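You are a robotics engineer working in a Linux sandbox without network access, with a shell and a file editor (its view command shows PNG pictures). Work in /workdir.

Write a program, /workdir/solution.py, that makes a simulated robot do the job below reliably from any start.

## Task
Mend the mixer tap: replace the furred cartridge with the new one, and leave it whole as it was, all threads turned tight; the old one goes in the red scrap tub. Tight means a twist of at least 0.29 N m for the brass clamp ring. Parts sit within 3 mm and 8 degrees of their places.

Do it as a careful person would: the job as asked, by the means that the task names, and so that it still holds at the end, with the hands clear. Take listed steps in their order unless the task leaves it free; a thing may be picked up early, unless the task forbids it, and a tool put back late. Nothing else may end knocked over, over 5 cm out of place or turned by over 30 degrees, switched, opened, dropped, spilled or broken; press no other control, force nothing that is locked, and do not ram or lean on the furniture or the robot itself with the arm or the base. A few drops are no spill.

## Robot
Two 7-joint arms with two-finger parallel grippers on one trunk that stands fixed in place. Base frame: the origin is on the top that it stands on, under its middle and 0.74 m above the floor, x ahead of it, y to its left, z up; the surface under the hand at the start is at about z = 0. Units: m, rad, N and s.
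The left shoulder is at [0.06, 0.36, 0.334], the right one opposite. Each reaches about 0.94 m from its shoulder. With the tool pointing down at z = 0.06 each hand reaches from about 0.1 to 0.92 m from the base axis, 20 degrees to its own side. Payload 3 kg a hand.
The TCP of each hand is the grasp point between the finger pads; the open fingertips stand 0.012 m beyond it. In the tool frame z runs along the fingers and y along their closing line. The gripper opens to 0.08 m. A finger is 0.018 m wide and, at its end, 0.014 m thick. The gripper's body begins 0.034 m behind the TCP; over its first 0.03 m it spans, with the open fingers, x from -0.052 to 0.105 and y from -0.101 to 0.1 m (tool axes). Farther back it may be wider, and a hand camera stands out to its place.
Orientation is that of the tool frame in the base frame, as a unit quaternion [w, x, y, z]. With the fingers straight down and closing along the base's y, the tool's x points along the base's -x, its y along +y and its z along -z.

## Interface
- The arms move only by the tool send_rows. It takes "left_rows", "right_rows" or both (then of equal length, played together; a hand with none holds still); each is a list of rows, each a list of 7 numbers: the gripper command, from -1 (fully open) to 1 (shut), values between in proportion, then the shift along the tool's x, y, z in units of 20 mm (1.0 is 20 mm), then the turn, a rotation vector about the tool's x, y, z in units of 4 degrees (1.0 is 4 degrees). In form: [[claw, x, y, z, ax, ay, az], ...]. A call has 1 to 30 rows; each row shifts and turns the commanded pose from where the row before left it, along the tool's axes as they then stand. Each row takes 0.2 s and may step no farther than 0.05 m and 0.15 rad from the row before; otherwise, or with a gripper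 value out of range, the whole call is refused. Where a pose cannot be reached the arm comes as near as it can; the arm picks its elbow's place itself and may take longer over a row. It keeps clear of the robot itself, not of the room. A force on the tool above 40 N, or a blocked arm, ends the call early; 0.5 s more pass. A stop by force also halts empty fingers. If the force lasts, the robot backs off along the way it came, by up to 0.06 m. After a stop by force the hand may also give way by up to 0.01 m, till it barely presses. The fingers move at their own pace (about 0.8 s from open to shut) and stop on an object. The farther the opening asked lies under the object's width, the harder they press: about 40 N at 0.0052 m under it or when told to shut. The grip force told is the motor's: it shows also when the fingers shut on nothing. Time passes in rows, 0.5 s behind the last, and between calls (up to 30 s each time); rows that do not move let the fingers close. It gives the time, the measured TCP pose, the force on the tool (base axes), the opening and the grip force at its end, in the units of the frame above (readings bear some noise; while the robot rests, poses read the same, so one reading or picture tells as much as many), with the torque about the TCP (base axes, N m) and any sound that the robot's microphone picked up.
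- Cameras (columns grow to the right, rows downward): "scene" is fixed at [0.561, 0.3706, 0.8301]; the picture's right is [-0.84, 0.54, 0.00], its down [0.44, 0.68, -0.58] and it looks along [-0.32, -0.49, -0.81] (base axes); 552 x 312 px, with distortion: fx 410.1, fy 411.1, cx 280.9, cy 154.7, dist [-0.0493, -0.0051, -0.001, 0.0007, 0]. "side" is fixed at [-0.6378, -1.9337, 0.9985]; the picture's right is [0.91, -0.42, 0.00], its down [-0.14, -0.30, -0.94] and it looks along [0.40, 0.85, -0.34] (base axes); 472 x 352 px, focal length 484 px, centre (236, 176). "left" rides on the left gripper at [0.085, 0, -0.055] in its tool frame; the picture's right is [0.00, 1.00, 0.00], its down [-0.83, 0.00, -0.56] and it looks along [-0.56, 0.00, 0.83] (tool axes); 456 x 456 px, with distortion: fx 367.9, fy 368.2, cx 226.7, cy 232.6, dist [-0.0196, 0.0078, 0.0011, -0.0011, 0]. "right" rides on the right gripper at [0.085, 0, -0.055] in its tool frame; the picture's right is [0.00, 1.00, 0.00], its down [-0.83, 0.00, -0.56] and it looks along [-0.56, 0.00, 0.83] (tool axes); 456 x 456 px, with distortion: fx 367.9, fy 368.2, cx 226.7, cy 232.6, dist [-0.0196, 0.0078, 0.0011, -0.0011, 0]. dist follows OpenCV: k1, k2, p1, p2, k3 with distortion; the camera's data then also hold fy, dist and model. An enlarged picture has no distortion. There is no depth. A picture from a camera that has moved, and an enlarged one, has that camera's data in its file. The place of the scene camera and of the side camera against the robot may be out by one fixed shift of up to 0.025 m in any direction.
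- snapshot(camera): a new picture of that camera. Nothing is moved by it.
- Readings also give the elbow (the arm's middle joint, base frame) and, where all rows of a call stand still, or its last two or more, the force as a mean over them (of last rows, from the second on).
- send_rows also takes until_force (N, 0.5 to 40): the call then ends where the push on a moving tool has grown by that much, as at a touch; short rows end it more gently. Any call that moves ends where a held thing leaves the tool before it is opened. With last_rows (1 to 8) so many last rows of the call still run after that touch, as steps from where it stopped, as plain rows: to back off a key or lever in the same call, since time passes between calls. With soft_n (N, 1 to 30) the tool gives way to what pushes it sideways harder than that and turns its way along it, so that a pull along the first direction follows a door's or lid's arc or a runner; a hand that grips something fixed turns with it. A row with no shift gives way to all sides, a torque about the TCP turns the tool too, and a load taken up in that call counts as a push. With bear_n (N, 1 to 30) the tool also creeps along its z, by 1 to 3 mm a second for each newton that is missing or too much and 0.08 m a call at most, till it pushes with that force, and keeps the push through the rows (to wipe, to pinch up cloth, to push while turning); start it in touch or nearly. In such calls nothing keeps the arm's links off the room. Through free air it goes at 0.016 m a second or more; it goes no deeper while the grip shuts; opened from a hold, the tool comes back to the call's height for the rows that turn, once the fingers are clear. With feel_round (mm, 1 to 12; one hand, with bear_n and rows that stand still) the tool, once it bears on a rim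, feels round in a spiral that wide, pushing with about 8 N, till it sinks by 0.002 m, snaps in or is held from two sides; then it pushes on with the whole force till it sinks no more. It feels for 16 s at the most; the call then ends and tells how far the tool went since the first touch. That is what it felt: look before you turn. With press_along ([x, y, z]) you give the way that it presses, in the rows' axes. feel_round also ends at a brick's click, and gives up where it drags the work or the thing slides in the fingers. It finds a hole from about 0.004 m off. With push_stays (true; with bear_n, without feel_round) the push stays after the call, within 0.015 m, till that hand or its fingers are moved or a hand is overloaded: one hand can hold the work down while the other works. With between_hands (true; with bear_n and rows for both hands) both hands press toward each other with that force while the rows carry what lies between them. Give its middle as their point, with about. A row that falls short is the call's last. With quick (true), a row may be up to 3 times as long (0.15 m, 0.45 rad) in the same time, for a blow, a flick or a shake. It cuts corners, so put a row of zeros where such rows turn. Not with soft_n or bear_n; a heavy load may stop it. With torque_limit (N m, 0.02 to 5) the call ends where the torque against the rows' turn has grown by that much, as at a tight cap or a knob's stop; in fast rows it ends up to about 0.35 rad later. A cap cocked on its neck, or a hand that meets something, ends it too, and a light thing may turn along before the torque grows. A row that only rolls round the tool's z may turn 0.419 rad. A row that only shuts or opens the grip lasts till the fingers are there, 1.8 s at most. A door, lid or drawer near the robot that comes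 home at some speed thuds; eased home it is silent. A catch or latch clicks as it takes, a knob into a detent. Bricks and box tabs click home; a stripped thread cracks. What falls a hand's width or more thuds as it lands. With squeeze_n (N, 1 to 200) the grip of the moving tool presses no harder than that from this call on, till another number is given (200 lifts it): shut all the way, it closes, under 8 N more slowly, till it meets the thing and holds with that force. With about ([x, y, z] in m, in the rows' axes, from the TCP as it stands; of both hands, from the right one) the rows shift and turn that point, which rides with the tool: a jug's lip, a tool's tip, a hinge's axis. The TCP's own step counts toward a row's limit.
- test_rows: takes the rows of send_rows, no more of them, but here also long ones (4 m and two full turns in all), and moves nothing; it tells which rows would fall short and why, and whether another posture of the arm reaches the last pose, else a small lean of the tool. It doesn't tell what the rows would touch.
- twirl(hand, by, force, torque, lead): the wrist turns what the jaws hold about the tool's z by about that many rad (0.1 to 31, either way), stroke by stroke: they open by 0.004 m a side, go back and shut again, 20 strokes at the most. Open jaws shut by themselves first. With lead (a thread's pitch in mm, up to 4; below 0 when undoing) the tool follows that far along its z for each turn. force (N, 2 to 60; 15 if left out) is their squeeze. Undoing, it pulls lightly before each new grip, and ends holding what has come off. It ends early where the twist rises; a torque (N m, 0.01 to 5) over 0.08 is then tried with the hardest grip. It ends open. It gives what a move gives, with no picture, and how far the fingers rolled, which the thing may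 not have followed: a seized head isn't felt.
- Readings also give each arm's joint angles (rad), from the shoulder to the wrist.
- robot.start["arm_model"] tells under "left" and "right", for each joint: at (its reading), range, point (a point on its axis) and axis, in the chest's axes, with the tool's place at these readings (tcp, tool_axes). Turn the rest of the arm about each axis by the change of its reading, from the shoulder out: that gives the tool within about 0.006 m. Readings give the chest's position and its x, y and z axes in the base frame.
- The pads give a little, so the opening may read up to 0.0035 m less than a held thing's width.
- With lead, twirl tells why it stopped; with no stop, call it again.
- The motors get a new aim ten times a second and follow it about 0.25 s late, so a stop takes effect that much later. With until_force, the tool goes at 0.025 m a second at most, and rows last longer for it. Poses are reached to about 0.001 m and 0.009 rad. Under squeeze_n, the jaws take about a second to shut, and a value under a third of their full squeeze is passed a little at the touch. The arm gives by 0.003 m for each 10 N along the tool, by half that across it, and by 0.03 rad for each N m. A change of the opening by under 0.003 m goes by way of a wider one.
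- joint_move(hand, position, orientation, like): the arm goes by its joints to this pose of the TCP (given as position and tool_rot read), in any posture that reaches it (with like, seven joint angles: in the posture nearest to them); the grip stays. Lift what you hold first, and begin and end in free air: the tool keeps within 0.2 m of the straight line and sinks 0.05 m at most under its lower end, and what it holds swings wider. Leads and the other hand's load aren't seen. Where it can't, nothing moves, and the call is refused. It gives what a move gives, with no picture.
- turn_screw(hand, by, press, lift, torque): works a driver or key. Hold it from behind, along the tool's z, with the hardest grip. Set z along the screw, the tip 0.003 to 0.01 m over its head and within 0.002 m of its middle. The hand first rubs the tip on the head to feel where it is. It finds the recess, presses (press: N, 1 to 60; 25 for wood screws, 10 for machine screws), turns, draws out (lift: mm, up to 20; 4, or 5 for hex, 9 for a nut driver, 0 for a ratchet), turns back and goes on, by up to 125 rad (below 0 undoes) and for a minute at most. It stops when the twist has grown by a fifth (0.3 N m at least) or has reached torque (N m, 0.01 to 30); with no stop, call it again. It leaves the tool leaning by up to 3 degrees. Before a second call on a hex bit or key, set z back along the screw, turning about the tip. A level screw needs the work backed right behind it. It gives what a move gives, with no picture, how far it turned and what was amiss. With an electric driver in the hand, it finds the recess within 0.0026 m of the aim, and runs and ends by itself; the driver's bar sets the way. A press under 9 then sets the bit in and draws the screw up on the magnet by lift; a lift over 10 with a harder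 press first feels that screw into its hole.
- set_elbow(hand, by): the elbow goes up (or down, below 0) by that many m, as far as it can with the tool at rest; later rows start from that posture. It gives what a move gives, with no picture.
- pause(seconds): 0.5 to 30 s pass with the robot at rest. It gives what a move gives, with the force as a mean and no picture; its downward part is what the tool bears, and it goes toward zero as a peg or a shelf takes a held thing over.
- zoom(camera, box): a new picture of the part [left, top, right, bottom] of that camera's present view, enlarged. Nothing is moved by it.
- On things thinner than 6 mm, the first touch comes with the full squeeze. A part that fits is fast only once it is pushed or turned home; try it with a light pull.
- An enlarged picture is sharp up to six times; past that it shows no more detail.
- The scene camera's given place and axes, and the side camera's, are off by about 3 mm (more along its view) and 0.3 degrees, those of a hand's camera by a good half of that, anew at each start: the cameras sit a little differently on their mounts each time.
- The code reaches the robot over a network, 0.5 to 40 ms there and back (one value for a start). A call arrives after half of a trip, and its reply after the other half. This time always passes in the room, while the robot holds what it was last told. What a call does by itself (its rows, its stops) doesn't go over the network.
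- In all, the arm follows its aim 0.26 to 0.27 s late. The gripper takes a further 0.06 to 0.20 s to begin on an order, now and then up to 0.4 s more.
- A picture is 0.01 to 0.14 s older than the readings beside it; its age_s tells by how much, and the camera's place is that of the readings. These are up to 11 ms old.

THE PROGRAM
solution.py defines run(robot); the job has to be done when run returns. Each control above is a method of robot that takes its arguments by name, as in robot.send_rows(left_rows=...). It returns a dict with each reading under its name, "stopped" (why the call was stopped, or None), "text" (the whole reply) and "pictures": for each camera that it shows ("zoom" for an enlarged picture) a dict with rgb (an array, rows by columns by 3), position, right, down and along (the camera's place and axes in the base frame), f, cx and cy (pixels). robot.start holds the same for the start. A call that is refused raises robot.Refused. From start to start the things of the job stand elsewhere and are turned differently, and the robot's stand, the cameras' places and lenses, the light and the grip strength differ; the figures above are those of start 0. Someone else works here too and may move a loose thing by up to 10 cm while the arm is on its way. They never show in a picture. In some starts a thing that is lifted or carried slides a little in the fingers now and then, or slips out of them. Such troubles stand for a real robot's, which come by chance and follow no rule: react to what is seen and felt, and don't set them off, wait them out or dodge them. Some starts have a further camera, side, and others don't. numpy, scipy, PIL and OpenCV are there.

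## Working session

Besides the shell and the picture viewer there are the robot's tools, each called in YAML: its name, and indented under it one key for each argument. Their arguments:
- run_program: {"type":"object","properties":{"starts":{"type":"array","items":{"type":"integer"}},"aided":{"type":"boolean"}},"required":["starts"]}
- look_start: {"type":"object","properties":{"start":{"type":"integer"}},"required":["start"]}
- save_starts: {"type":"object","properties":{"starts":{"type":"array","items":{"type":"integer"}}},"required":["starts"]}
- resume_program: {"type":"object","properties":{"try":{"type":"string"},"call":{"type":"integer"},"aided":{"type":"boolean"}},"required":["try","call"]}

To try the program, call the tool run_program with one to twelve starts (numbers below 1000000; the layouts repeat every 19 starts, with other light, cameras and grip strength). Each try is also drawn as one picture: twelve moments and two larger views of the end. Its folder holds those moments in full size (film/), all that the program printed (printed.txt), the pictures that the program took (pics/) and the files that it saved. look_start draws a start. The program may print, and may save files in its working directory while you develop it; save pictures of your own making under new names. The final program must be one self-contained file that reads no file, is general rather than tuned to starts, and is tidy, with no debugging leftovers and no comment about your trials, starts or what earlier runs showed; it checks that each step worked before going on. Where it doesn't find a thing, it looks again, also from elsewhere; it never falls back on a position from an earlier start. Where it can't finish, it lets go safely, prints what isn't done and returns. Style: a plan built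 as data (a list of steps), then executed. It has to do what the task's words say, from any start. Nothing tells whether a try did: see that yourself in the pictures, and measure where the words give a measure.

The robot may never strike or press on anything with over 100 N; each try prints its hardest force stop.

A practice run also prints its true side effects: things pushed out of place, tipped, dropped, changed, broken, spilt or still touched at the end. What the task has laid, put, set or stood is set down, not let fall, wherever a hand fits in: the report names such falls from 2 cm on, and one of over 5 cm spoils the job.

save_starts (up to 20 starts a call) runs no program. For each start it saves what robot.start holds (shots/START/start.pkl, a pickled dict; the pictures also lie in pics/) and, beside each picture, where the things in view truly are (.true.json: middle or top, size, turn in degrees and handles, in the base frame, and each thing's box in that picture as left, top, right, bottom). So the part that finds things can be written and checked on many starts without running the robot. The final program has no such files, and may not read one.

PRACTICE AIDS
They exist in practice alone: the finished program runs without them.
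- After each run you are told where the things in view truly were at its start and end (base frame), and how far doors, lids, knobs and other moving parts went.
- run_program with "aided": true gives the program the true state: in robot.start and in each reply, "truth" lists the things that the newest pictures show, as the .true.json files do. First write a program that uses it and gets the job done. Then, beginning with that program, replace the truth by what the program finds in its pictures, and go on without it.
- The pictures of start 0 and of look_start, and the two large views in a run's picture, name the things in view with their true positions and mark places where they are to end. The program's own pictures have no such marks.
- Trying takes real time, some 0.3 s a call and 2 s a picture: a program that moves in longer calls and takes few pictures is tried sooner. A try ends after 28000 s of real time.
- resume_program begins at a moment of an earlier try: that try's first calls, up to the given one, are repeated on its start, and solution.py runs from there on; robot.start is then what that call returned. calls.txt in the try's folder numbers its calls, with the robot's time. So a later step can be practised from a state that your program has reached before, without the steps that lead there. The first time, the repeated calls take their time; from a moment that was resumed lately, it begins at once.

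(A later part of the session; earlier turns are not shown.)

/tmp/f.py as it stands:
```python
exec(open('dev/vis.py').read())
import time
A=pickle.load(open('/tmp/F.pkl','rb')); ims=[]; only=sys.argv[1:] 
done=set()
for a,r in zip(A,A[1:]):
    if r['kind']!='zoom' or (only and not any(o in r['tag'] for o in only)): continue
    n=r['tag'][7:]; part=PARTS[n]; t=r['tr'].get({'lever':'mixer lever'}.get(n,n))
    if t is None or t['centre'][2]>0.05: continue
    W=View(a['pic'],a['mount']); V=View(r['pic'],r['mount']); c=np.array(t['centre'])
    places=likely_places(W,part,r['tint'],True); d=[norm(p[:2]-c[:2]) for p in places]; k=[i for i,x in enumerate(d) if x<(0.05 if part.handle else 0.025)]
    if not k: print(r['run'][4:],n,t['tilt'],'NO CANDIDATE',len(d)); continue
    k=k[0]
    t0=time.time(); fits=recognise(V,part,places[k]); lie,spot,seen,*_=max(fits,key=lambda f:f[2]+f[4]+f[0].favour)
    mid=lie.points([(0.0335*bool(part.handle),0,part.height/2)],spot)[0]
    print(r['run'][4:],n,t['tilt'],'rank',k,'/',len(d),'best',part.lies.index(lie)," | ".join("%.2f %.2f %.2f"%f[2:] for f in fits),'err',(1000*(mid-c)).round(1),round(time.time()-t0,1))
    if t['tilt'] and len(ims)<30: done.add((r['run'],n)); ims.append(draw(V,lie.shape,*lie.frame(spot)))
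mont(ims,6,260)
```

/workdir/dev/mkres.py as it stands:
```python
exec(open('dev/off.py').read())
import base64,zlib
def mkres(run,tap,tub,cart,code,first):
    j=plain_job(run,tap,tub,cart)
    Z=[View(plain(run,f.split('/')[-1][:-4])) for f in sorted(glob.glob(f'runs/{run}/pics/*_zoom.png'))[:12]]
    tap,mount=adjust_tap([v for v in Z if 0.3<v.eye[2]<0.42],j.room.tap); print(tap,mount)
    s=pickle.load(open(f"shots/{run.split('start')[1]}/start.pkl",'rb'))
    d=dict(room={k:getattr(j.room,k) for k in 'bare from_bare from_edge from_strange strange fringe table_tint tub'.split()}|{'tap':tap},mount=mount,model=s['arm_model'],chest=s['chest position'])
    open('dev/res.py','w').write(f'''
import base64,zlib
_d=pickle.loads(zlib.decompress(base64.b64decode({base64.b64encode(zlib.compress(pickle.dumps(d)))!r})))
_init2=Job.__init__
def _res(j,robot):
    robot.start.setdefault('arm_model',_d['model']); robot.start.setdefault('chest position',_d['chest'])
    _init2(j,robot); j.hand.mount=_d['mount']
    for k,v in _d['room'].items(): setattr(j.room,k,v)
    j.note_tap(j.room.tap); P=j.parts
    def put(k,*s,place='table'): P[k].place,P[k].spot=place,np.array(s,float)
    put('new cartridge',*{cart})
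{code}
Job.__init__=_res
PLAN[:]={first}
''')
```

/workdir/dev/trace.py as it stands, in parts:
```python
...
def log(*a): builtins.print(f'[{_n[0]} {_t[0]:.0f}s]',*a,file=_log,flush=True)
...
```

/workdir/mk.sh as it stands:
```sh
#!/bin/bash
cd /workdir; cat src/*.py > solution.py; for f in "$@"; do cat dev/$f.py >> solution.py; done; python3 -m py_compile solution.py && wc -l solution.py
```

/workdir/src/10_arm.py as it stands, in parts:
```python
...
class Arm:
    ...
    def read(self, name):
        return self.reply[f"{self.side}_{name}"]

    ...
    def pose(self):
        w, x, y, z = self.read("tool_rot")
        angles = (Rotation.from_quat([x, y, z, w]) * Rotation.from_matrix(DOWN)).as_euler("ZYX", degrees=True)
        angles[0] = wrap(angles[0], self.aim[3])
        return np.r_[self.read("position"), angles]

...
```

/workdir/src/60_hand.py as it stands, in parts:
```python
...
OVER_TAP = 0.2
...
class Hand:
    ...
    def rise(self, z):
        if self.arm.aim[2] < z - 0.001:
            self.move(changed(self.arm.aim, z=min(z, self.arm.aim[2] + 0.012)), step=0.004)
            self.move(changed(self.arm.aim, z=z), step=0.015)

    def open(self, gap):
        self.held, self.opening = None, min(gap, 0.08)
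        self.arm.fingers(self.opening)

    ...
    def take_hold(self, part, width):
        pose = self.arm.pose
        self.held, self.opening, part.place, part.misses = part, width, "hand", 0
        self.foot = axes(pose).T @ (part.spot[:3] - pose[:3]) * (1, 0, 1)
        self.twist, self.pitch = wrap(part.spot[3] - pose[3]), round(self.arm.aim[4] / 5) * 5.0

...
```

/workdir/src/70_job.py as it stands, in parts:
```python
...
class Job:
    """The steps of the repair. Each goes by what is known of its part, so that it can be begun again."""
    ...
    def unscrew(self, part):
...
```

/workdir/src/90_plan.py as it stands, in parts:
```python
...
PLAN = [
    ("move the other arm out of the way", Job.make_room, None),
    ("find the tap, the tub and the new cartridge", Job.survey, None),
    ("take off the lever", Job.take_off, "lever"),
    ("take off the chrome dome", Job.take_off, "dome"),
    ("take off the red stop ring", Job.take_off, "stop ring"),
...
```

```bash
cd /workdir && cat src/60_hand.py; cat dev/trace.py; cat dev/off.py
```

```text
# ---------------------------------------------------------------- moving and looking

OVER_TAP = 0.2
HUBS = ((0.24, -0.1), (0.27, 0.02), (0.33, -0.15))
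VIEWPOINTS = (((0.42, 0.36, 0.58), 0, 26), ((0.33, 0.12, 0.58), -45, 28), ((0.21, -0.08, 0.58), -80, 26),
              ((0.28, -0.16, 0.52), -70, 24), ((0.5, 0.05, 0.56), -35, 26))
ELBOW_SWING = 35.0
SLIGHT, DEEPEST = 0.02, 0.09        # intrusions into the room that is kept round unknown things


class Hand:
    """The working hand: it finds its way through the room, looks about and holds a part.

    The held part's spot is given in the tool frame, as its foot; its twist is its yaw less the hand's.
    It stands level when the hand has the pitch at which it was taken.
    """

    def __init__(self, robot, arm, room):
        self.robot, self.arm, self.room = robot, arm, room
        self.mount = np.zeros(6)
        self.held = None
        self.foot = np.zeros(3)
        self.twist = self.pitch = 0.0
        self.opening = 0.08
        self.failed_grips = []
        self.daring = DEEPEST   # how deep it may reach into the room that is kept round unknown things

    def points(self, poses):
        """Points that span the hand and its load, at each of these poses."""
        own = hand_points(self.opening)
        if self.held:
            level = axes(pose_at((0, 0), 0, 0, self.pitch))
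            own = np.r_[own, self.foot + self.held.outline(np.r_[0, 0, 0, self.twist]) @ level]
        return np.array([pose[:3] + own @ axes(pose).T for pose in poses])

    def pose_for(self, spot, yaw):
        """The pose at which the held part stands on a spot."""
        pose = pose_at(spot, spot[2], yaw, self.pitch)
        pose[:3] -= axes(pose) @ self.foot
        return pose

    def held_spot(self, pose):
        return np.r_[pose[:3] + axes(pose) @ self.foot, pose[3] + self.twist]

    def yaws(self, xy):
        """The yaws to try at a place, the easiest first."""
        natural = self.arm.natural_yaw(xy)
        return [natural + self.arm.outward * turn for turn in sorted(range(-150, 121, 10), key=lambda t: abs(t + 2))]

    def level_way(self, *poses):
        """These poses at the lowest common height at which the way through them is clear; None if there is none."""
        for z in sorted({max(least, *(pose[2] for pose in poses)) for least in (0.15, OVER_TAP, 0.26, 0.34)}):
            way = [changed(pose, z=z) for pose in poses]
            known, strange = self.room.clearance(self.points(subdivide(way, 0.015, 8)))
            if known > 0.011 and (strange == 0 or z > TALL + 0.05):
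                return way
        return None

    def routes(self, goal):
        """Ways to a pose that clear the known obstacles: up, across (straight or by a hub) and down."""
        here = self.arm.aim
        if straight := self.level_way(here, goal):
            yield straight + [goal]
        for hub in HUBS:
            arrival, departure = (pose_at(hub, 0.0, pose[3]) for pose in (here, goal))
            if (first := self.level_way(here, arrival)) and (second := self.level_way(arrival, departure, goal)):
                yield first + second + [goal]

    def clear_choices(self, choices, ignoring):
        """The choices (lists of poses) that are clear; last, those that are tight, near the unknown or have failed."""
        doubtful = []
        for choice in choices:
            known, strange = self.room.clearance(self.points(subdivide(choice, 0.02, 8)), ignoring)
            failed = sum(any(norm(pose[:3] - bad[:3]) < 0.006 and norm(pose[3:] - bad[3:]) < 6 for pose in choice)
                         for bad in self.failed_grips)
            if known > 0.01 and strange <= min(SLIGHT, self.daring) and not failed:
                yield choice
            elif known > 0.002 and failed < 3 and strange <= self.daring:
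                doubtful.append((strange + 5 * max(0.01 - known, 0) + 0.1 * failed, choice))
        yield from (choice for _, choice in sorted(doubtful, key=lambda entry: entry[0]))

    def find_way(self, choices, ignoring=()):
        """The first choice that is clear and in reach, and the route to it; None if there is none."""
        for choice in self.clear_choices(choices, ignoring):
            play = [changed(choice[-1], yaw=choice[-1][3] + turn) for turn in (4, -4)]
            near = norm(choice[0][:2] - self.arm.aim[:2]) < 0.004 and abs(choice[0][3] - self.arm.aim[3]) < 6
            for route in [[choice[0]]] if near else self.routes(choice[0]):
                if not self.arm.rehearse(route + choice[1:] + play)[1]:
                    return choice, route
        return None

    def go(self, choices, ignoring=(), purpose="there"):
        """Goes to the first pose of the first choice that can be carried out, and gives that choice."""
        choices = list(islice(self.clear_choices(choices, ignoring), 80))
        self.mend_posture()
        for attempt in range(3 if choices else 0):
            way = self.find_way(choices, ignoring)
            if way and self.follow(way[1][:-1]) and self.descend(way[1][-1]):
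                return way[0]
            if (attempt and not way) or not (self.go_to_hub() or way):
                break
        raise NoWay(f"no way {purpose}")

    def go_to_hub(self):
        for hub in HUBS:
            way = self.find_way([[pose_at(hub, 0.32, self.arm.natural_yaw(hub))]])
            if way and self.follow(way[1]):
                self.mend_posture(tolerance=0.0)
                return True
        return False

    def mend_posture(self, tolerance=0.5):
        """Brings the elbow back to its place if it has wandered off."""
        if self.arm.aim[2] >= OVER_TAP + 0.06:
            joints = self.arm.posture(self.arm.aim, ELBOW_SWING)
            if joints is not None and abs(joints - self.arm.read("joint angles")).max() > tolerance:
                self.arm.jump(self.arm.aim, joints)

    def follow(self, path, **options):
        """Goes along a path through free air. Tells whether all of it was in reach."""
        arrived = self.arm.move(*path, **options)
        self.check_hold()
        if self.arm.stopped and not arrived:
            raise Trouble(self.arm.stopped)
        return arrived

    def intrusion(self, poses):
        """How deep the hand reaches into the room that is kept round unknown things."""
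        return self.room.clearance(self.points(poses))[1]

    def leeway(self, poses):
        """How far the hand keeps from things, from the robot itself and from the limits of its reach."""
        points, stretches = self.points(poses), [self.arm.stretch(pose) for pose in poses]
        known, strange = self.room.clearance(points)
        return min(known, self.room.from_robot(points) + 0.01, min(stretches) - 0.27, 0.79 - max(stretches)) - strange

    def descend(self, goal):
        """Goes straight to a pose; by feel, if something unknown may be there. Tells whether it was in reach."""
        if self.intrusion([goal]) == 0:
            return self.follow([goal], step=0.025)
        if self.feel(goal, force=4, step=0.005):
            self.daring = max(self.intrusion([self.arm.aim]) - 0.01, 0.0)
            raise Trouble("the hand met something on its way down")
        return True

    def move(self, *path, **options):
        if not self.follow(path, **options):
            raise Trouble("a pose was out of reach")

    def feel(self, goal, force=3.0, step=0.001):
        """Goes straight to a pose, or till a touch. Tells whether it touched."""
        arrived = self.arm.move(goal, step=step, until_force=force)
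        self.check_hold()
        return not arrived

    def feel_down(self, z, **options):
        return self.feel(changed(self.arm.aim, z=z), **options)

    def bear(self, force):
        """Presses down for a moment, giving way to the sides."""
        self.arm.hold_still(7, bear_n=force, soft_n=1.5)
        self.arm.aim = self.arm.pose
        self.check_hold()

    def press_level(self):
        """Presses a part that hangs askew onto what is under it, till it sinks no more."""
        for _ in range(10):
            before = self.arm.pose[2]
            self.bear(7.0)
            if self.arm.pose[2] > before - 0.001:
                break

    def press_till_snap(self):
        for force in (14.0, 16.0, 20.0):
            if not self.arm.snapped:
                self.bear(force)

    def rise(self, z):
        if self.arm.aim[2] < z - 0.001:
            self.move(changed(self.arm.aim, z=min(z, self.arm.aim[2] + 0.012)), step=0.004)
            self.move(changed(self.arm.aim, z=z), step=0.015)

    def open(self, gap):
        self.held, self.opening = None, min(gap, 0.08)
        self.arm.fingers(self.opening)

    def shut_on(self, width, gently=False):
        """Shuts the fingers, and tells whether they stand as wide as they should."""
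        if gently:
            self.arm.fingers(0.0, squeeze=6)
            self.arm.hold_still(4)
        self.arm.fingers(0.0)
        return -0.0036 < self.arm.gap - width < 0.003

    def take_hold(self, part, width):
        pose = self.arm.pose
        self.held, self.opening, part.place, part.misses = part, width, "hand", 0
        self.foot = axes(pose).T @ (part.spot[:3] - pose[:3]) * (1, 0, 1)
        self.twist, self.pitch = wrap(part.spot[3] - pose[3]), round(self.arm.aim[4] / 5) * 5.0

    @property
    def holds_square(self):
        """Whether the held part is upright and gripped from straight above, at its proper place."""
        return not self.held.fallen and self.pitch == 0 and self.opening == self.held.width

    def check_hold(self):
        """Raises trouble if the fingers have closed on a thinner place of the held part, or have lost it.

        Fingers that lose a part on the tap may catch the cartridge's stem instead; they put that back.
        """
        part = self.held
        if not part or self.arm.gap > self.opening - 0.005:
            return
        self.arm.hold_still(4)
        if self.arm.gap > 0.003:
            if part.has_stem or norm(self.arm.aim[:2] - self.room.tap[:2]) > 0.008:
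                self.opening, self.foot = self.arm.gap, self.foot + (0.0, 0.0, 0.03)
                raise Trouble(f"the {part.name} has slid in the fingers")
            self.arm.move(drawn_back(self.arm.aim, -0.07), step=0.002, until_force=3)
        self.held, part.place, part.spot = None, "lost", self.held_spot(self.arm.pose) * (1, 1, 0, 1)
        raise Trouble(f"the {part.name} has left the fingers")

    def look_at_load(self):
        """Notes how the held part has slid and turned in the fingers. Tells whether it is seen to hang straight.

        A slide down is taken as seen; one in another direction, being unlikely, only in part.
        """
        if not self.holds_square:
            return False
        view = self.snapshot()
        self.check_hold()
        if self.held.handle:
            believed = self.held_spot(self.arm.pose)
            spot = lever_by_dots(self.zoom(view, believed[:3] + HUB_TOP * UP, 0.02), believed[:3])
            if spot is not None and abs(turn := wrap(spot[3] - believed[3])) > 2.5:
                self.twist += turn
        shift, seen = measure_in_hand(view, self.held, self.arm.pose, self.foot, self.twist)
        if seen > 0.7 and norm(shift) > 0.002:
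            self.foot = self.foot + shift * (0.25, 0.0, 1.0 if shift[2] > 0 else 0.4)
        return seen > 0.6

    def snapshot(self):
        self.arm.hold_still()
        return View(self.robot.snapshot(camera=self.arm.side)["pictures"][self.arm.side], self.mount)

    def zoom(self, view, point, radius):
        reply = self.robot.zoom(camera=self.arm.side, box=view.box_round(point, radius))
        return View(reply["pictures"]["zoom"], self.mount)

    def look_down_on(self, xy, height, turn=0.0):
        """A picture of a place on the table, from about that height."""
        def poses():
            for back, yaw in product((0.05, 0.15), self.yaws(xy)[:9:2]):
                pose = pose_at(np.asarray(xy)[:2] - back * heading(yaw + turn), height, yaw + turn, 24 - 100 * back)
                yield [np.r_[pose[:3] - axes(pose) @ CAMERA_AT, pose[3:]]]

        self.go(poses(), purpose="to a viewpoint")
        return self.snapshot()

    def look_from(self, eye, yaw, pitch):
        pose = pose_at(eye, eye[2], yaw, pitch)
        pose[:3] -= axes(pose) @ CAMERA_AT
        joints = self.arm.posture(pose, ELBOW_SWING)
        if self.arm.aim[2] < 0.3:
            self.go_to_hub()
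        if joints is None or self.arm.aim[2] < 0.3 or not self.arm.jump(pose, joints):
            self.go([[pose]], purpose="to a viewpoint")
        return self.snapshot()

    def views(self, near=None):
        """Pictures of the table, one by one: of a given place first, then from all viewpoints that are in reach."""
        looks = [partial(self.look_down_on, near, *how) for how in ((0.36, 0), (0.42, -60)) if near is not None]
        for look in looks + [partial(self.look_from, *viewpoint) for viewpoint in VIEWPOINTS]:
            try:
                yield look()
            except NoWay:
                continue


# ======== development tracing
import builtins, sys, pickle, time, traceback
np.set_printoptions(precision=4, suppress=True, linewidth=200)
_log=open('log.txt','w'); _T={}; _pics=[]; _tag=['']; _n=[0]; _t=[0.0]
def log(*a): builtins.print(f'[{_n[0]} {_t[0]:.0f}s]',*a,file=_log,flush=True)
_NAMES={'lever':'mixer lever'}
def print(*a):
    log('##',*a)
    e=sys.exc_info()[1]
    if e is not None and not isinstance(e,Trouble) and type(e).__name__!='Refused': log(traceback.format_exc()); builtins.print('CRASH',repr(e))
    if a[0].startswith((' ','Not','The')): builtins.print(*a)
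def true_spot(part):
    t=_T.get(_NAMES.get(part.name,part.name))
    if t is None: return None
    yaw=t['yaw']-90; c=np.array(t['centre'][:2])
    if part.handle: c=c-0.0335*heading(yaw)
    return np.r_[c,t['foot_top_z'][0],yaw]
class _Robot:
    def __init__(s,r): s.r=r; s.start=r.start; s.Refused=r.Refused
    def __getattr__(s,name):
        def call(**k):
            try: rep=getattr(s.r,name)(**k)
            except s.r.Refused as e: log('REFUSED',name,str(e)[:200]); raise
            _n[0]+=1; _t[0]=rep.get('time',_t[0])
            for t in rep.get('truth') or []:
                if 'tilt' not in t or 'centre' not in t: continue
                o=_T.get(t['name']); h=_job[0].hand.held
                if o and norm(np.array(o['centre'])-t['centre'])>0.006 and not(h and _NAMES.get(h.name,h.name)==t['name']) and (o['centre'][2]<0.05 or t['centre'][2]<0.05): log('MOVED',t['name'],o['centre'],'->',t['centre'],t['yaw'],'tilt',t['tilt'])
                _T[t['name']]=t
            if name in('snapshot','zoom'):
                j=_job[0]; pic=dict(list(rep['pictures'].values())[0]); pic['rgb']=cv2.imencode('.png',np.asarray(pic['rgb'],np.uint8))[1]
                with open('pics.pkl','ab') as f: pickle.dump(dict(n=_n[0],tag=_tag[0],kind=name,pic=pic,pose=j.arm.pose,gap=j.arm.gap,mount=j.hand.mount,truth=rep.get('truth'),held=j.hand.held and j.hand.held.name,foot=j.hand.foot,twist=j.hand.twist,tap=j.room.tap,tint=j.room.table_tint,spots={p.name:(p.place,p.spot) for p in j.parts.values()}),f)
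            elif name=='test_rows':
                if 'fall short' in rep['text']: log('   test:',rep['text'][rep['text'].index('fall short'):][:130])
            elif 'left_position' in rep:
                o={a:b for a,b in k.items() if not a.endswith('rows') and a not in('position','orientation','like','hand')}
                rows=k.get('left_rows',[]); w,x,y,z=rep['left_tool_rot']
                e=(Rotation.from_quat([x,y,z,w])*Rotation.from_matrix(DOWN)).as_euler('ZYX',degrees=True)
                log('    ',name[:4],len(rows),o or '',np.array(rep['left_position']),e.round(1),'F',rep.get('left_mean force',rep['left_ft_force']),'T',rep['left_wrist_torque'][2],'gap',rep['left_finger_gap'],('gf',rep['left_finger_force']) if 'squeeze_n' in k and rows[0][0]==1 else '',('STOP '+rep['stopped'][:160]) if rep['stopped'] else '',('HEARD '+str(rep['heard'])) if rep.get('heard') else '', ('q'+str(np.round(rep['left_joint angles'],1))) if len(rows)>4 and not o or name=='joint_move' else '', rep['text'][:400].replace('\n',' ') if 'feel_round' in k else '')
            return rep
        return call
_job=[None]; _init=Job.__init__
def _new(s,robot): _job[0]=s; _init(s,robot)
Job.__init__=_new
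def _tr(part):
    t=_T.get(_NAMES.get(part.name,part.name)); return None if t is None else (true_spot(part),t['tilt'])
def _wrapf(name,show):
    f=globals()[name]
    def g(*a):
        r=f(*a)
        try: log(name,*show(a,r))
        except Exception as e: log('TRACE',name,repr(e))
        return r
    globals()[name]=g
def _hand(a,r):
    v,part,pose,foot,twist=a; t=_tr(part)
    return part.name,'shift',(1000*r[0]).round(1),'seen',round(r[1],2),*(() if t is None else ('true',(1000*(axes(pose).T@(t[0][:3]-pose[:3])-foot)).round(1),round(wrap(t[0][3]-pose[3]-twist),1),'tilt',t[1]))
_wrapf('measure_in_hand',_hand)
_wrapf('recognise',lambda a,r:(a[1].name,'at',a[2][:2],'score',round(r[0],2),'lie',r[1] and (a[1].lies+list(a[1].leans)).index(r[1]),r[2],'was',a[1].spot,'true',_T.get(_NAMES.get(a[1].name,a[1].name),{}).get('centre'),_tr(a[1])))
_wrapf('measure_on_tap',lambda a,r:(a[1].name,'rise',round(1000*r[0],1),'seen',round(r[1],2),'true',_tr(a[1])))
_wrapf('recognise_lean',lambda a,r:(a[1].name,r and (r[0].angles,r[1]),_tr(a[1])))
_wrapf('find_tub',lambda a,r:(r,_T.get('red scrap tub',{}).get('centre')))
_wrapf('adjust_tap',lambda a,r:(len(a[0]),r))
_wrapf('find_plates',lambda a,r:([(float(round(s,1)),p.round(3).tolist()) for s,p in r],))
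def _tagged(cls,name):
    f=getattr(cls,name)
    def g(s,*a):
        old=_tag[0]; _tag[0]=name+''.join(' '+x.name for x in a if isinstance(x,Part))
        try: return f(s,*a)
        finally:
            _tag[0]=old
            if name=='find_window': log('window',s.window)
    setattr(cls,name,g)
for _m in ('sees_on_tap','find','pick_up','look_for_tub','over_tub','find_window','tip_over'): _tagged(Job,_m)
_tagged(Hand,'look_at_load')
_run=run
def run(robot):
    try: _run(_Robot(robot))
    except Exception as e: log(traceback.format_exc()); builtins.print("CRASH",repr(e))
exec(open('dev/vis.py').read())
import pickle
class Fake:
    class Refused(Exception): pass
    def __init__(s): s.start=pickle.load(open('shots/0/start.pkl','rb'))
    def test_rows(s,**k): return {'text':''}
def job_at(run,idx=-1):
    P=pics(run); r=P[idx]; j=Job(Fake()); j.room.tap=r['tap']; j.room.table_tint=r['tint']; j.hand.mount=r['mount']
    T={}
    for q in P[:len(P)+idx+1 if idx<0 else idx+1]:
        for k,t in q['tr'].items():
            if 'centre' in t: T[k]=t
    t=T['red scrap tub']; j.room.tub=np.r_[t['centre'][:2],0,t['yaw']]
    for p in j.parts.values():
        p.place,p.spot=r['spots'][p.name]
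    return j,P,T
def charted(run,idx=-1):
    j,P,T=job_at(run,idx); first=[]
    for r in P:
        if r['tap'] is not None and abs(r['mount']).sum()>0: break
        if r['kind']=='snapshot' and r['pose'][2]>0.4: first.append(View(r['pic']))
    q=next(r for r in P if abs(r['mount']).sum()>0); keep={p.name:(p.place,p.spot) for p in j.parts.values()}
    for p in j.parts.values(): p.place,p.spot=q['spots'][p.name]
    j.room.chart(first)
    for p in j.parts.values(): p.place,p.spot=keep[p.name]
    return j,P,T
def room_of(lay):
    d=pickle.load(open(f'/workdir/dev/room{lay}.pkl','rb')); j=Job(Fake())
    for k in ('bare','strange','from_bare','from_edge','tap','tub'): setattr(j.room,k,d[k])
    for k,p in j.parts.items(): p.place,p.spot=d['spots'][k]
    return j,d['T']
import json,glob
def plain(run,name):
    d=json.load(open(f'runs/{run}/pics/{name}.json')); d['rgb']=np.array(Image.open(f'runs/{run}/pics/{name}.png').convert('RGB')); return d
def plain_job(run,tap,tub,cart):
    j=Job(Fake()); V=[View(plain(run,f.split('/')[-1][:-4])) for f in sorted(glob.glob(f'runs/{run}/pics/*_left.png'))[1:4]]
    j.room.learn_table(V); j.note_tap(np.array(tap,float)); j.room.tub=np.array(tub,float); j.parts['new cartridge'].spot=np.array(cart,float); j.room.chart(V); return j
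def chart_im(r,rects=(),dots=(),k=2):
    im=np.zeros(r.bare.shape+(3,),np.uint8); im[r.bare]=(200,200,200)
    c=cv2.applyColorMap(np.uint8(r.strange/0.27*255),cv2.COLORMAP_JET); im[r.strange>0]=c[r.strange>0]
    im=cv2.resize(im,None,fx=k,fy=k,interpolation=cv2.INTER_NEAREST)
    px=lambda p:(int((p[1]+0.7025)*200*k),int((p[0]+0.4525)*200*k))
    cv2.circle(im,px(r.tap),6*k,(255,255,255),1)
    for x,y,yaw,a,b in rects:
        pts=placed(np.array([(-a,-b,0),(a,-b,0),(a,b,0),(-a,b,0)])/2,np.r_[x,y,0,yaw]); cv2.polylines(im,[np.int32([px(p) for p in pts])],True,(255,0,255),1)
    for d in dots: cv2.circle(im,px(d),5*k,(0,120,0),2)
    return im
```

```bash
cd /workdir && sed -n 160,176p runs/041_start62/calls.txt | cut -c1-220; cat runs/041_start62/printed.txt | head -30; ls runs/041_start62 runs/041_start62/pics | head -40; sed -n 266,280p runs/041_start66/calls.txt | cut -c1-200
```

```text
160 217.0 s send_rows
161 219.3 s send_rows
162 220.0 s send_rows
163 220.8 s send_rows
164 221.5 s send_rows
165 223.0 s send_rows
166 226.3 s send_rows
167 227.9 s send_rows
168 229.8 s send_rows
169 232.5 s send_rows
170 233.8 s send_rows
171 235.2 s send_rows
172 235.2 s test_rows
173 237.3 s send_rows
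174 237.9 s test_rows
175 240.0 s send_rows
176 241.9 s send_rows
move the other arm out of the way
find the tap, the tub and the new cartridge
take off the lever
take off the chrome dome
take off the red stop ring
unscrew the brass clamp ring
  the brass clamp ring has slid in the fingers
put the furred cartridge in the scrap tub
  the fingers did not find the furred cartridge
look at the new cartridge
fit the new cartridge
set the brass clamp ring on its thread
  no way to the brass clamp ring
  no way to the brass clamp ring
  no way to the brass clamp ring
Not done: set the brass clamp ring on its thread; tighten the brass clamp ring; fit the red stop ring; fit the chrome dome; fit the lever; take the hand away
runs/041_start62:
calls.txt
film
film.png
pics
printed.txt
solution.py

runs/041_start62/pics:
000_left.json
000_left.png
000_right.json
000_right.png
000_scene.json
000_scene.png
000_side.json
000_side.png
005_left.json
005_left.png
006_zoom.json
006_zoom.png
009_left.json
009_left.png
010_zoom.json
010_zoom.png
014_left.json
014_left.png
019_left.json
019_left.png
020_zoom.json
020_zoom.png
024_left.json
024_left.png
025_zoom.json
025_zoom.png
030_left.json
030_left.png
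031_zoom.json
031_zoom.png
035_left.json
266 333.6 s send_rows
267 335.5 s send_rows
268 335.6 s test_rows
269 340.9 s send_rows
270 341.8 s send_rows
271 341.8 s snapshot
272 341.9 s zoom
273 343.1 s send_rows
274 344.1 s send_rows
275 345.1 s send_rows
276 346.1 s send_rows
277 347.3 s send_rows
278 348.5 s send_rows
279 349.6 s send_rows
280 350.7 s send_rows
```

```bash
cd /workdir && cat src/10_arm.py src/50_room.py
```

```text
# ---------------------------------------------------------------- geometry

DOWN = np.diag([-1.0, 1.0, -1.0])
UP = np.array([0.0, 0.0, 1.0])
CAMERA_AT = np.array([0.085, 0.0, -0.056])


def pose_at(xy, z, yaw, pitch=0.0, roll=0.0):
    return np.array([xy[0], xy[1], z, yaw, pitch, roll], float)


def changed(pose, **new):
    pose = np.array(pose, float)
    for name, value in new.items():
        pose[("x", "y", "z", "yaw", "pitch", "roll").index(name)] = value
    return pose


def axes(pose):
    return Rotation.from_euler("ZYX", pose[3:], degrees=True).as_matrix() @ DOWN


def drawn_back(pose, distance):
    return np.r_[pose[:3] - distance * axes(pose)[:, 2], pose[3:]]


def heading(degrees):
    return np.array([np.cos(np.radians(degrees)), np.sin(np.radians(degrees))])


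def bearing(vector):
    return float(np.degrees(np.arctan2(vector[1], vector[0])))


def wrap(degrees, near=0.0, period=360.0):
    return near + (degrees - near + period / 2) % period - period / 2


def turn_z(degrees):
    return Rotation.from_euler("z", degrees, degrees=True).as_matrix()


def norm(vector):
    return float(np.linalg.norm(vector))


def subdivide(path, step, turn):
    """The poses along a path, no more than step (m) and turn (degrees) apart."""
    poses = [path[0]]
    for a, b in zip(path, path[1:]):
        count = int(np.ceil(max(norm(b[:3] - a[:3]) / step, norm(b[3:] - a[3:]) / turn) - 1e-9))
        poses += [a + (b - a) * (i + 1) / count for i in range(count)]
    return poses


# ---------------------------------------------------------------- the arm

class Arm:
    """One arm: its readings, its moves and its kinematics."""

    def __init__(self, robot, side):
        self.robot, self.side = robot, side
        self.outward = 1.0 if side == "left" else -1.0
        self.reply = robot.start
        self.claw = -1.0
        self.snapped = False
        model, chest = robot.start["arm_model"][side], np.array(robot.start["chest position"])
        self.zero = np.array(model["at"])
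        self.low, self.high = np.array(model["range"]).T
        self.points = np.array(model["point"]) + chest
        self.lines = np.array(model["axis"]) / np.linalg.norm(model["axis"], axis=1, keepdims=True)
        self.tip = np.array(model["tcp"]) + chest
        self.tip_axes = Rotation.from_matrix(np.array(model["tool_axes"]).T).as_matrix()
        self.shoulder = self.points[0]
        self.aim = np.zeros(6)
        self.aim = self.pose

    def read(self, name):
        return self.reply[f"{self.side}_{name}"]

    @property
    def pose(self):
        w, x, y, z = self.read("tool_rot")
        angles = (Rotation.from_quat([x, y, z, w]) * Rotation.from_matrix(DOWN)).as_euler("ZYX", degrees=True)
        angles[0] = wrap(angles[0], self.aim[3])
        return np.r_[self.read("position"), angles]

    @property
    def gap(self):
        return self.read("finger_gap")

    @property
    def force(self):
        return np.array(self.reply.get(f"{self.side}_mean force", self.read("ft_force")))

    @property
    def stopped(self):
        return self.reply["stopped"] or ""

    def note(self, reply):
        """Keeps a reply, and whether the last that was heard of a catch was its taking or its letting go."""
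        self.reply = reply
        for sound in re.findall("snap|pop", str(reply.get("heard"))):
            self.snapped = sound == "snap"

    def rows(self, poses):
        rows = []
        for a, b in zip(poses, poses[1:]):
            shift = axes(a).T @ (b[:3] - a[:3]) / 0.02
            turn = Rotation.from_matrix(axes(a).T @ axes(b)).as_rotvec(degrees=True) / 4
            rows.append([float(v) for v in (self.claw, *shift, *turn)])
        return rows

    def send(self, rows, **options):
        self.note(self.robot.send_rows(**{f"{self.side}_rows": rows}, **options))

    def move(self, *path, step=0.035, turn=7.5, **options):
        """Goes along the path. Tells whether it came to its end."""
        poses = subdivide([self.aim, *path], step, turn)
        for first in range(0, len(poses) - 1, 30):
            leg = poses[first:first + 31]
            self.send(self.rows(leg), **options)
            self.aim = leg[-1]
            miss = self.pose - self.aim
            if self.stopped or "out of reach" in self.reply["text"] or norm(miss[:3]) > 0.012 or norm(miss[3:]) > 5:
                self.aim = self.pose
                return False
            if "soft_n" in options or "bear_n" in options:
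                self.aim = self.pose
        return True

    def settle(self, goal, within=0.0008):
        """Goes to a pose nearby, and corrects it by its reading."""
        self.move(goal, step=0.01)
        for _ in range(4):
            miss = goal - self.pose
            if norm(miss[:2]) < within and abs(miss[2]) < 0.001 and norm(miss[3:]) < 0.8:
                break
            self.aim = goal - 0.8 * miss
            self.move(goal)
        self.aim = goal.copy()

    def hold_still(self, rows=2, **options):
        self.send([[self.claw, 0, 0, 0, 0, 0, 0]] * rows, **options)

    def fingers(self, gap, squeeze=200):
        self.claw = float(np.clip(1 - gap / 0.04, -1, 1))
        self.send([[self.claw, 0, 0, 0, 0, 0, 0]], squeeze_n=squeeze)

    def rehearse(self, path):
        """Tries a path without moving. Gives the last pose that is in reach and the robot's objection, if any."""
        step = 0.025
        while len(poses := subdivide([self.aim, *path], step, max(5.0, 100 * step))) > 31:
            step *= 1.1
        if len(poses) < 2:
            return self.aim, ""
        text = self.robot.test_rows(**{f"{self.side}_rows": self.rows(poses)})["text"]
        short = re.search(r"fall short: row (\d+)", text)
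        return (poses[int(short.group(1)) - 1], text) if short else (poses[-1], "")

    def forward(self, joints):
        """The TCP, the tool's axes, and a point and a direction of each joint's axis."""
        turn, shift, points, lines = np.eye(3), np.zeros(3), [], []
        steps = Rotation.from_rotvec(self.lines * (joints - self.zero)[:, None]).as_matrix()
        for point, line, step in zip(self.points, self.lines, steps):
            points.append(turn @ point + shift)
            lines.append(turn @ line)
            shift = shift + turn @ (point - step @ point)
            turn = turn @ step
        return turn @ self.tip + shift, turn @ self.tip_axes, np.array(points), np.array(lines)

    def posture(self, pose, swing):
        """Joint angles for a pose, with the elbow swung outward by about that many degrees; None if there are none."""
        reach = bearing(pose[:2] - self.shoulder[:2])
        guess = np.radians([-self.outward * reach - 80, swing, 95, 130, 0, 60, self.outward * (pose[3] - reach)])
        wanted = axes(pose)

        def miss(joints):
            tip, tool, points, _ = self.forward(joints)
            line = (points[4] - points[0]) / norm(points[4] - points[0])
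            beside = np.cross(UP, line) * self.outward
            elbow = points[3] - points[0]
            swung = np.arctan2(elbow @ beside, elbow @ np.cross(line, beside) * self.outward)
            return np.r_[tip - pose[:3], 0.3 * Rotation.from_matrix(wanted @ tool.T).as_rotvec(),
                         0.003 * (swung - np.radians(swing))]

        low, high = self.low + 0.03, self.high - 0.03
        fit = least_squares(miss, np.clip(guess, low + 0.01, high - 0.01), bounds=(low, high), max_nfev=60)
        return fit.x if norm(fit.fun[:6]) < 0.002 else None

    def jump(self, pose, joints):
        """Goes by the joints to a pose, in the posture nearest to the given one. Tells whether it did."""
        x, y, z, w = Rotation.from_matrix(axes(pose)).as_quat()
        try:
            self.note(self.robot.joint_move(hand=self.side, position=[float(v) for v in pose[:3]],
                                            orientation=[float(v) for v in (w, x, y, z)],
                                            like=[float(v) for v in joints]))
        except self.robot.Refused:
            return False
        self.aim = pose.copy()
        if self.stopped:
            self.aim = self.pose
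        return not self.stopped

    def park(self, azimuth=63.0):
        """Turns the whole arm away to its own side, with the upper arm upright."""
        joints = np.radians([-azimuth, -3, 0, 123, 0, 60, 0])
        tip = self.forward(joints)[0]
        return self.jump(pose_at(tip, max(tip[2], 0.34), azimuth * self.outward), joints)

    def stretch(self, pose):
        """How far from the shoulder the wrist is at a pose, as seen from above."""
        return norm((drawn_back(pose, 0.21)[:3] - self.shoulder)[:2])

    def natural_yaw(self, xy):
        return bearing(np.asarray(xy)[:2] - self.shoulder[:2])

    def yaw_near(self, yaw, xy):
        """The same yaw, written as the turn that the wrist can make at that place."""
        return wrap(yaw, self.natural_yaw(xy) - 80 * self.outward)


# ---------------------------------------------------------------- the room

TALL = 0.27


@dataclass
class Block:
    """An upright obstacle: all that is within a radius of a line on the table, up to a height."""
    start: np.ndarray
    end: np.ndarray
    radius: float
    top: float

    def distance(self, points):
        return distance_to_line(points[..., :2], self.start, self.end) - self.radius

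    def hides(self, points, eye):
        """Which points on the table an eye cannot see for this block."""
        rise = min(self.top / eye[2], 1.0)
        far = points[..., :2] + (eye[:2] - points[..., :2]) * rise
        return np.any([distance_to_line(on, points[..., :2], far) < self.radius + 0.012
                       for on in np.linspace(self.start, self.end, 4)], axis=0)


def distance_to_line(points, start, end):
    (x, y), (dx, dy) = (np.moveaxis(vectors, -1, 0) for vectors in (points - start, end - start))
    share = np.clip((x * dx + y * dy) / (dx * dx + dy * dy + 1e-12), 0, 1)
    return np.hypot(x - share * dx, y - share * dy)


@cache
def hand_points(gap):
    """Points of the tool frame that span the underside of the gripper, its camera, its fingers and the wrist."""
    section = [(x, -0.035) for x in np.linspace(-0.024, 0.024, 4)]
    section += [(-0.033, -0.052), (0.033, -0.052), (0.033, -0.095)]
    palm = [[x, y, z] for x, z in section for y in np.linspace(-0.101, 0.101, 16)]
    mount = [[x, y, -0.034] for x in np.linspace(-0.052, 0.105, 13) for y in np.linspace(-0.02, 0.02, 4)]
    camera = [[0.105, y, -0.08] for y in (-0.02, 0.0, 0.02)]
    fingers = [[x, side * (gap / 2 + y), z] for x in (-0.009, 0.0, 0.009) for side in (-1, 1)
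               for y, z in ((0.0, 0.012), (0.014, 0.012), (0.02, -0.003), (0.026, -0.015))]
    flange = [[-0.055, y, z] for y in np.linspace(-0.06, 0.06, 5) for z in np.linspace(-0.09, -0.27, 7)]
    wrist = [[0.0, y, z] for y in (-0.13, -0.09, 0.09, 0.13) for z in np.linspace(-0.17, -0.27, 4)]
    return np.array(palm + mount + camera + fingers + flange + wrist)


def least_height(pitch):
    """How near the TCP of a pitched hand may come to the table."""
    cos, sin = heading(pitch)
    return 0.0015 + max(0.012 * cos + 0.009 * abs(sin), 0.052 * sin - 0.04 * cos)


class Room:
    """What stands on the table, as far as it has been seen."""
    CELL = 0.005

    def __init__(self, parts, shoulders, free_air):
        self.parts, self.free_air = parts, free_air
        self.tap = self.tub = None
        self.cells = patch((0.25, 0.0, 0.0), 0.7, self.CELL)
        self.bare = np.zeros(self.cells.shape[:2], bool)
        self.from_bare, self.from_edge, self.from_strange = np.ones((3, *self.bare.shape))
        self.strange, self.fringe = np.zeros((2, *self.bare.shape))
        self.table_tint = None
        self.robot = [Block(at[:2] - (0.05, 0), at[:2], 0.12, 0.6) for at in shoulders]
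        self.robot.append(Block(np.array([-0.12, 0.0]), np.array([0.01, 0.0]), 0.065, 0.3))

    def learn_table(self, views):
        ahead = patch((0.22, 0.0, 0.0), 0.14, 0.01)
        self.table_tint = np.median(np.concatenate([tint(v.colours(ahead))[v.shows(ahead)] for v in views]), axis=0)

    def chart(self, views):
        """Notes where the table is bare, and where something unknown stands on it."""
        covered = np.zeros_like(self.bare)
        for view in views:
            pixels = view.project(self.cells) / view.size
            seen = view.shows(self.cells) & ((pixels[..., 1] < 0.69) | (abs(pixels[..., 0] - 0.5) < 0.27))
            table = is_table(view.colours(self.cells, cv2.GaussianBlur(view.rgb, (0, 0), 1.2)), self.table_tint)
            hidden = np.any([block.hides(self.cells, view.eye) for block in self.blocks() + self.robot], axis=0)
            self.bare |= ndimage.binary_opening(seen & table & ~hidden, iterations=2)
            covered |= seen & ~table & ~hidden
        self.from_bare = ndimage.distance_transform_edt(~self.bare) * self.CELL
        self.find_edge()
        self.note_strange(covered)

    def note_strange(self, covered):
        """Unknown things count as tall. Near the tap, they are taken to slope away from it."""
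        to_tap = self.tap[:2] - self.cells[..., :2]
        distance = np.maximum(np.linalg.norm(to_tap, axis=-1), self.CELL)
        doubtful = ~self.bare & (self.from_edge > 0.005) & (distance > PLATE[0] / 2)
        strange = ndimage.binary_opening(ndimage.binary_closing(covered, iterations=3) & doubtful)
        depth = self.CELL * sum(strange[self.index(self.cells[..., :2] + to_tap * (step / distance)[..., None])]
                                for step in np.arange(0.0, 0.15, self.CELL))
        slope = np.interp(distance, (0.25, 0.35), (1.5, 10.0))
        self.strange = np.where(doubtful & (depth > 0), np.minimum(0.06 + slope * depth, TALL), 0.0)
        self.fringe = ndimage.maximum_filter(self.strange, 7) - 0.09
        self.from_strange = ndimage.distance_transform_edt(self.strange == 0) * self.CELL

    def find_edge(self):
        """Notes the table's edge: a long straight border of the bare top, with free air and no wall beyond it."""
        hull = cv2.convexHull(np.float32(self.cells[self.bare][:, :2]))
        corners = cv2.approxPolyDP(hull, 0.006, True).reshape(-1, 2)
        for start, end in zip(corners, np.roll(corners, -1, axis=0)):
            inward = heading(bearing(end - start) + 90)
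            straight = np.mean(self.from_bare[self.index(np.linspace(start, end, 50))] < 0.012) > 0.9
            if straight and norm(end - start) > 0.6 and (self.free_air[:2] - start) @ inward < 0:
                self.from_edge = (self.cells[..., :2] - start) @ inward

    def avoid(self, place, radius):
        self.bare &= np.linalg.norm(self.cells[..., :2] - place[:2], axis=-1) > radius

    def index(self, points):
        index = np.round((points[..., :2] - self.cells[0, 0, :2]) / self.CELL).astype(int)
        return tuple(np.moveaxis(np.clip(index, 0, len(self.cells) - 1), -1, 0))

    def blocks(self, ignoring=()):
        """The known obstacles, but for those to be ignored: parts, "tap", "spout", "plate", the floor of the "tub"."""
        found = [part.block() for part in self.parts
                 if part.spot is not None and part.place not in ("hand", "lost") and part not in ignoring
                 and not (part.place == "tap" and "tap" in ignoring)]
        if self.tap is not None and "tap" not in ignoring:
            axis, spout, side = self.tap[:2], heading(self.tap[3]), heading(self.tap[3] + 90)
            found.append(Block(axis, axis, 0.029, 0.12))
            found += [Block(axis + across * side, axis + across * side + 0.105 * spout, 0.008, 0.096)
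                      for across in (-0.008, 0.008) if "spout" not in ignoring]
            found += [Block(axis + along * spout - 0.06 * side, axis + along * spout + 0.06 * side, 0.024, 0.018)
                      for along in (-0.038, 0.0, 0.038) if "plate" not in ignoring]
        if self.tub is not None:
            corners = placed(TUB_CORNERS, self.tub)[:, :2]
            found += [Block(*wall, 0.007, TUB[2]) for wall in zip(corners, np.roll(corners, 1, axis=0))]
            if "tub" not in ignoring:
                found.append(Block(*placed([(-0.02, 0, 0), (0.02, 0, 0)], self.tub)[:, :2], 0.045, TUB_FLOOR))
        return found

    def ground(self, place):
        """What a thing at a place lies on, and the height of that."""
        for name, spot, size, height in (("plate", self.tap, PLATE, PLATE[2]), ("tub", self.tub, TUB, TUB_FLOOR)):
            if np.all(abs((place[:3] - spot[:3]) @ turn_z(spot[3]))[:2] < size[:2] / 2):
                return name, height
        return "table", 0.0

    def clearance(self, points, ignoring=()):
        """How far the points keep from what is known, and how deep they reach into what is not."""
        gaps = [np.maximum(block.distance(points), points[..., 2] - block.top).min() for block in self.blocks(ignoring)]
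        index, heights = self.index(points), abs(points[..., 2])
        grazing = np.minimum(self.fringe[index] - heights, 0.07 - 2 * self.from_strange[index])
        return min(gaps, default=1.0), max(0.0, (self.strange[index] - heights).max(), grazing.max())

    def from_robot(self, points):
        return min(block.distance(points).min() for block in self.robot)

    def admits(self, part, place):
        """Whether a part may have come to lie at a place. In falling, it may have pushed another one aside."""
        unlike = [other for other in self.parts if other.place == "table" and other.colour != part.colour]
        known, _ = self.clearance(place[None, :3] * (1, 1, 0), [part, *unlike, "spout", "plate", "tub"])
        charted = self.from_bare[self.index(place)] < 0.04 or self.ground(place)[0] == "tub"
        return known > 0 and (charted or norm(place[:2] - self.tap[:2]) < 0.2)

    def behind_tap(self, place, eye):
        """Whether an eye that looks toward a place sees the tap instead, or what lies on it."""
        return Block(self.tap[:2], self.tap[:2], 0.012, 0.16).hides(place + 0.02 * UP, eye)

    def credit(self, part, lie, spot):
        """What a fit counts more where the part is expected, and less where the tap's own chrome may deceive."""
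        expected = lie is part.lie and norm(spot[:3] - part.spot[:3]) < 0.005
        x, y = (spot - self.tap)[:2] @ turn_z(self.tap[3])[:2, :2]
        at_tap = self.ground(spot)[0] == "plate" or (0 < x < 0.13 and abs(y) < 0.03)
        return 0.06 * expected - 0.12 * (at_tap and part.colour == CHROME)

    def is_free(self, part, spot):
        """Whether a part can lie there, on bare table and with room for the fingers."""
        points = part.outline(spot) * (1, 1, 0)
        ring = spot[:2] + np.array([(part.radius + 0.02) * heading(angle) for angle in range(0, 360, 30)])
        return (self.bare[self.index(points)].all() and self.bare[self.index(ring)].all()
                and self.clearance(points, [part])[0] > 0.04)
```

```bash
cd /workdir && cat > /tmp/m62.py <<'EOF'
exec(open('dev/mkres.py').read())
code='''    put('dome',.379,-.18,0,0); put('lever',.44,.458,0,-175); put('stop ring',.56,.44,0,0)
    j.window=(-130,30); j.lever_yaw=0.0
    r=P['clamp ring']; j.arm.claw=1.0; r.spot[2]=j.arm.pose[2]-r.grip; j.hand.take_hold(r,r.width); log('gap',j.arm.gap,j.arm.pose)
_first=[True]
def _uns(j,p):
    if _first[0]:
        _first[0]=False; j.hand.rise(OVER_TAP)
    Job.unscrew(j,p)
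'''
mkres('041_start62',[.34,.1,0,180],[.239,-.173,0,-169],[.241,-.013,0,0],code,"[('unscrew',_uns,'clamp ring')]+PLAN[6:]")
EOF
python3 /tmp/m62.py && ./mk.sh trace res
```

```text
[  0.34   0.1   -0.   180.09] [ 0.  0.  0.  0. -0. -0.]
2235 solution.py
```

resume_program:
  try: "041_start62"
  call: 169
  aided: true

```text
start 62: the program ran to its end; ended at 1187 s after 1361 calls; force stops 1, the hardest at 40 N; side effects: none; picture: runs/044_start62/film.png
truly, at the start (base frame, m): new cartridge middle [0.241, -0.013, 0.036], turned -158.0 degrees; chrome dome middle [0.34, 0.1, 0.12], turned -90.0 degrees; mixer lever middle [0.306, 0.1, 0.155], turned -90.0 degrees; red scrap tub top [0.239, -0.173, 0.004], turned -169.0 degrees; leaflet middle [0.523, 0.119, 0.133], turned -89.0 degrees
truly, at the end (base frame, m): new cartridge middle [0.339, 0.1, 0.117], turned -95.0 degrees; chrome dome middle [0.34, 0.1, 0.12], turned 63.0 degrees; mixer lever middle [0.307, 0.099, 0.155], turned -89.0 degrees; furred cartridge middle [0.24, -0.174, 0.04], turned -120.0 degrees; red scrap tub top [0.239, -0.173, 0.004], turned -169.0 degrees; leaflet middle [0.523, 0.119, 0.133], turned -89.0 degrees; red scrap tub middle [0.239, -0.173, 0.02], turned 11.0 degrees; little body lotion bottle middle [0.36, -1.12, 0.036], turned -90.0 degrees
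  the brass clamp ring has left the fingers
  the new cartridge has left the fingers
  stopped in row 23 (left hand): the held thing left the tool; the commanded pose is now the measured one
  tightened to 0.37 N m
The tap is mended.
```

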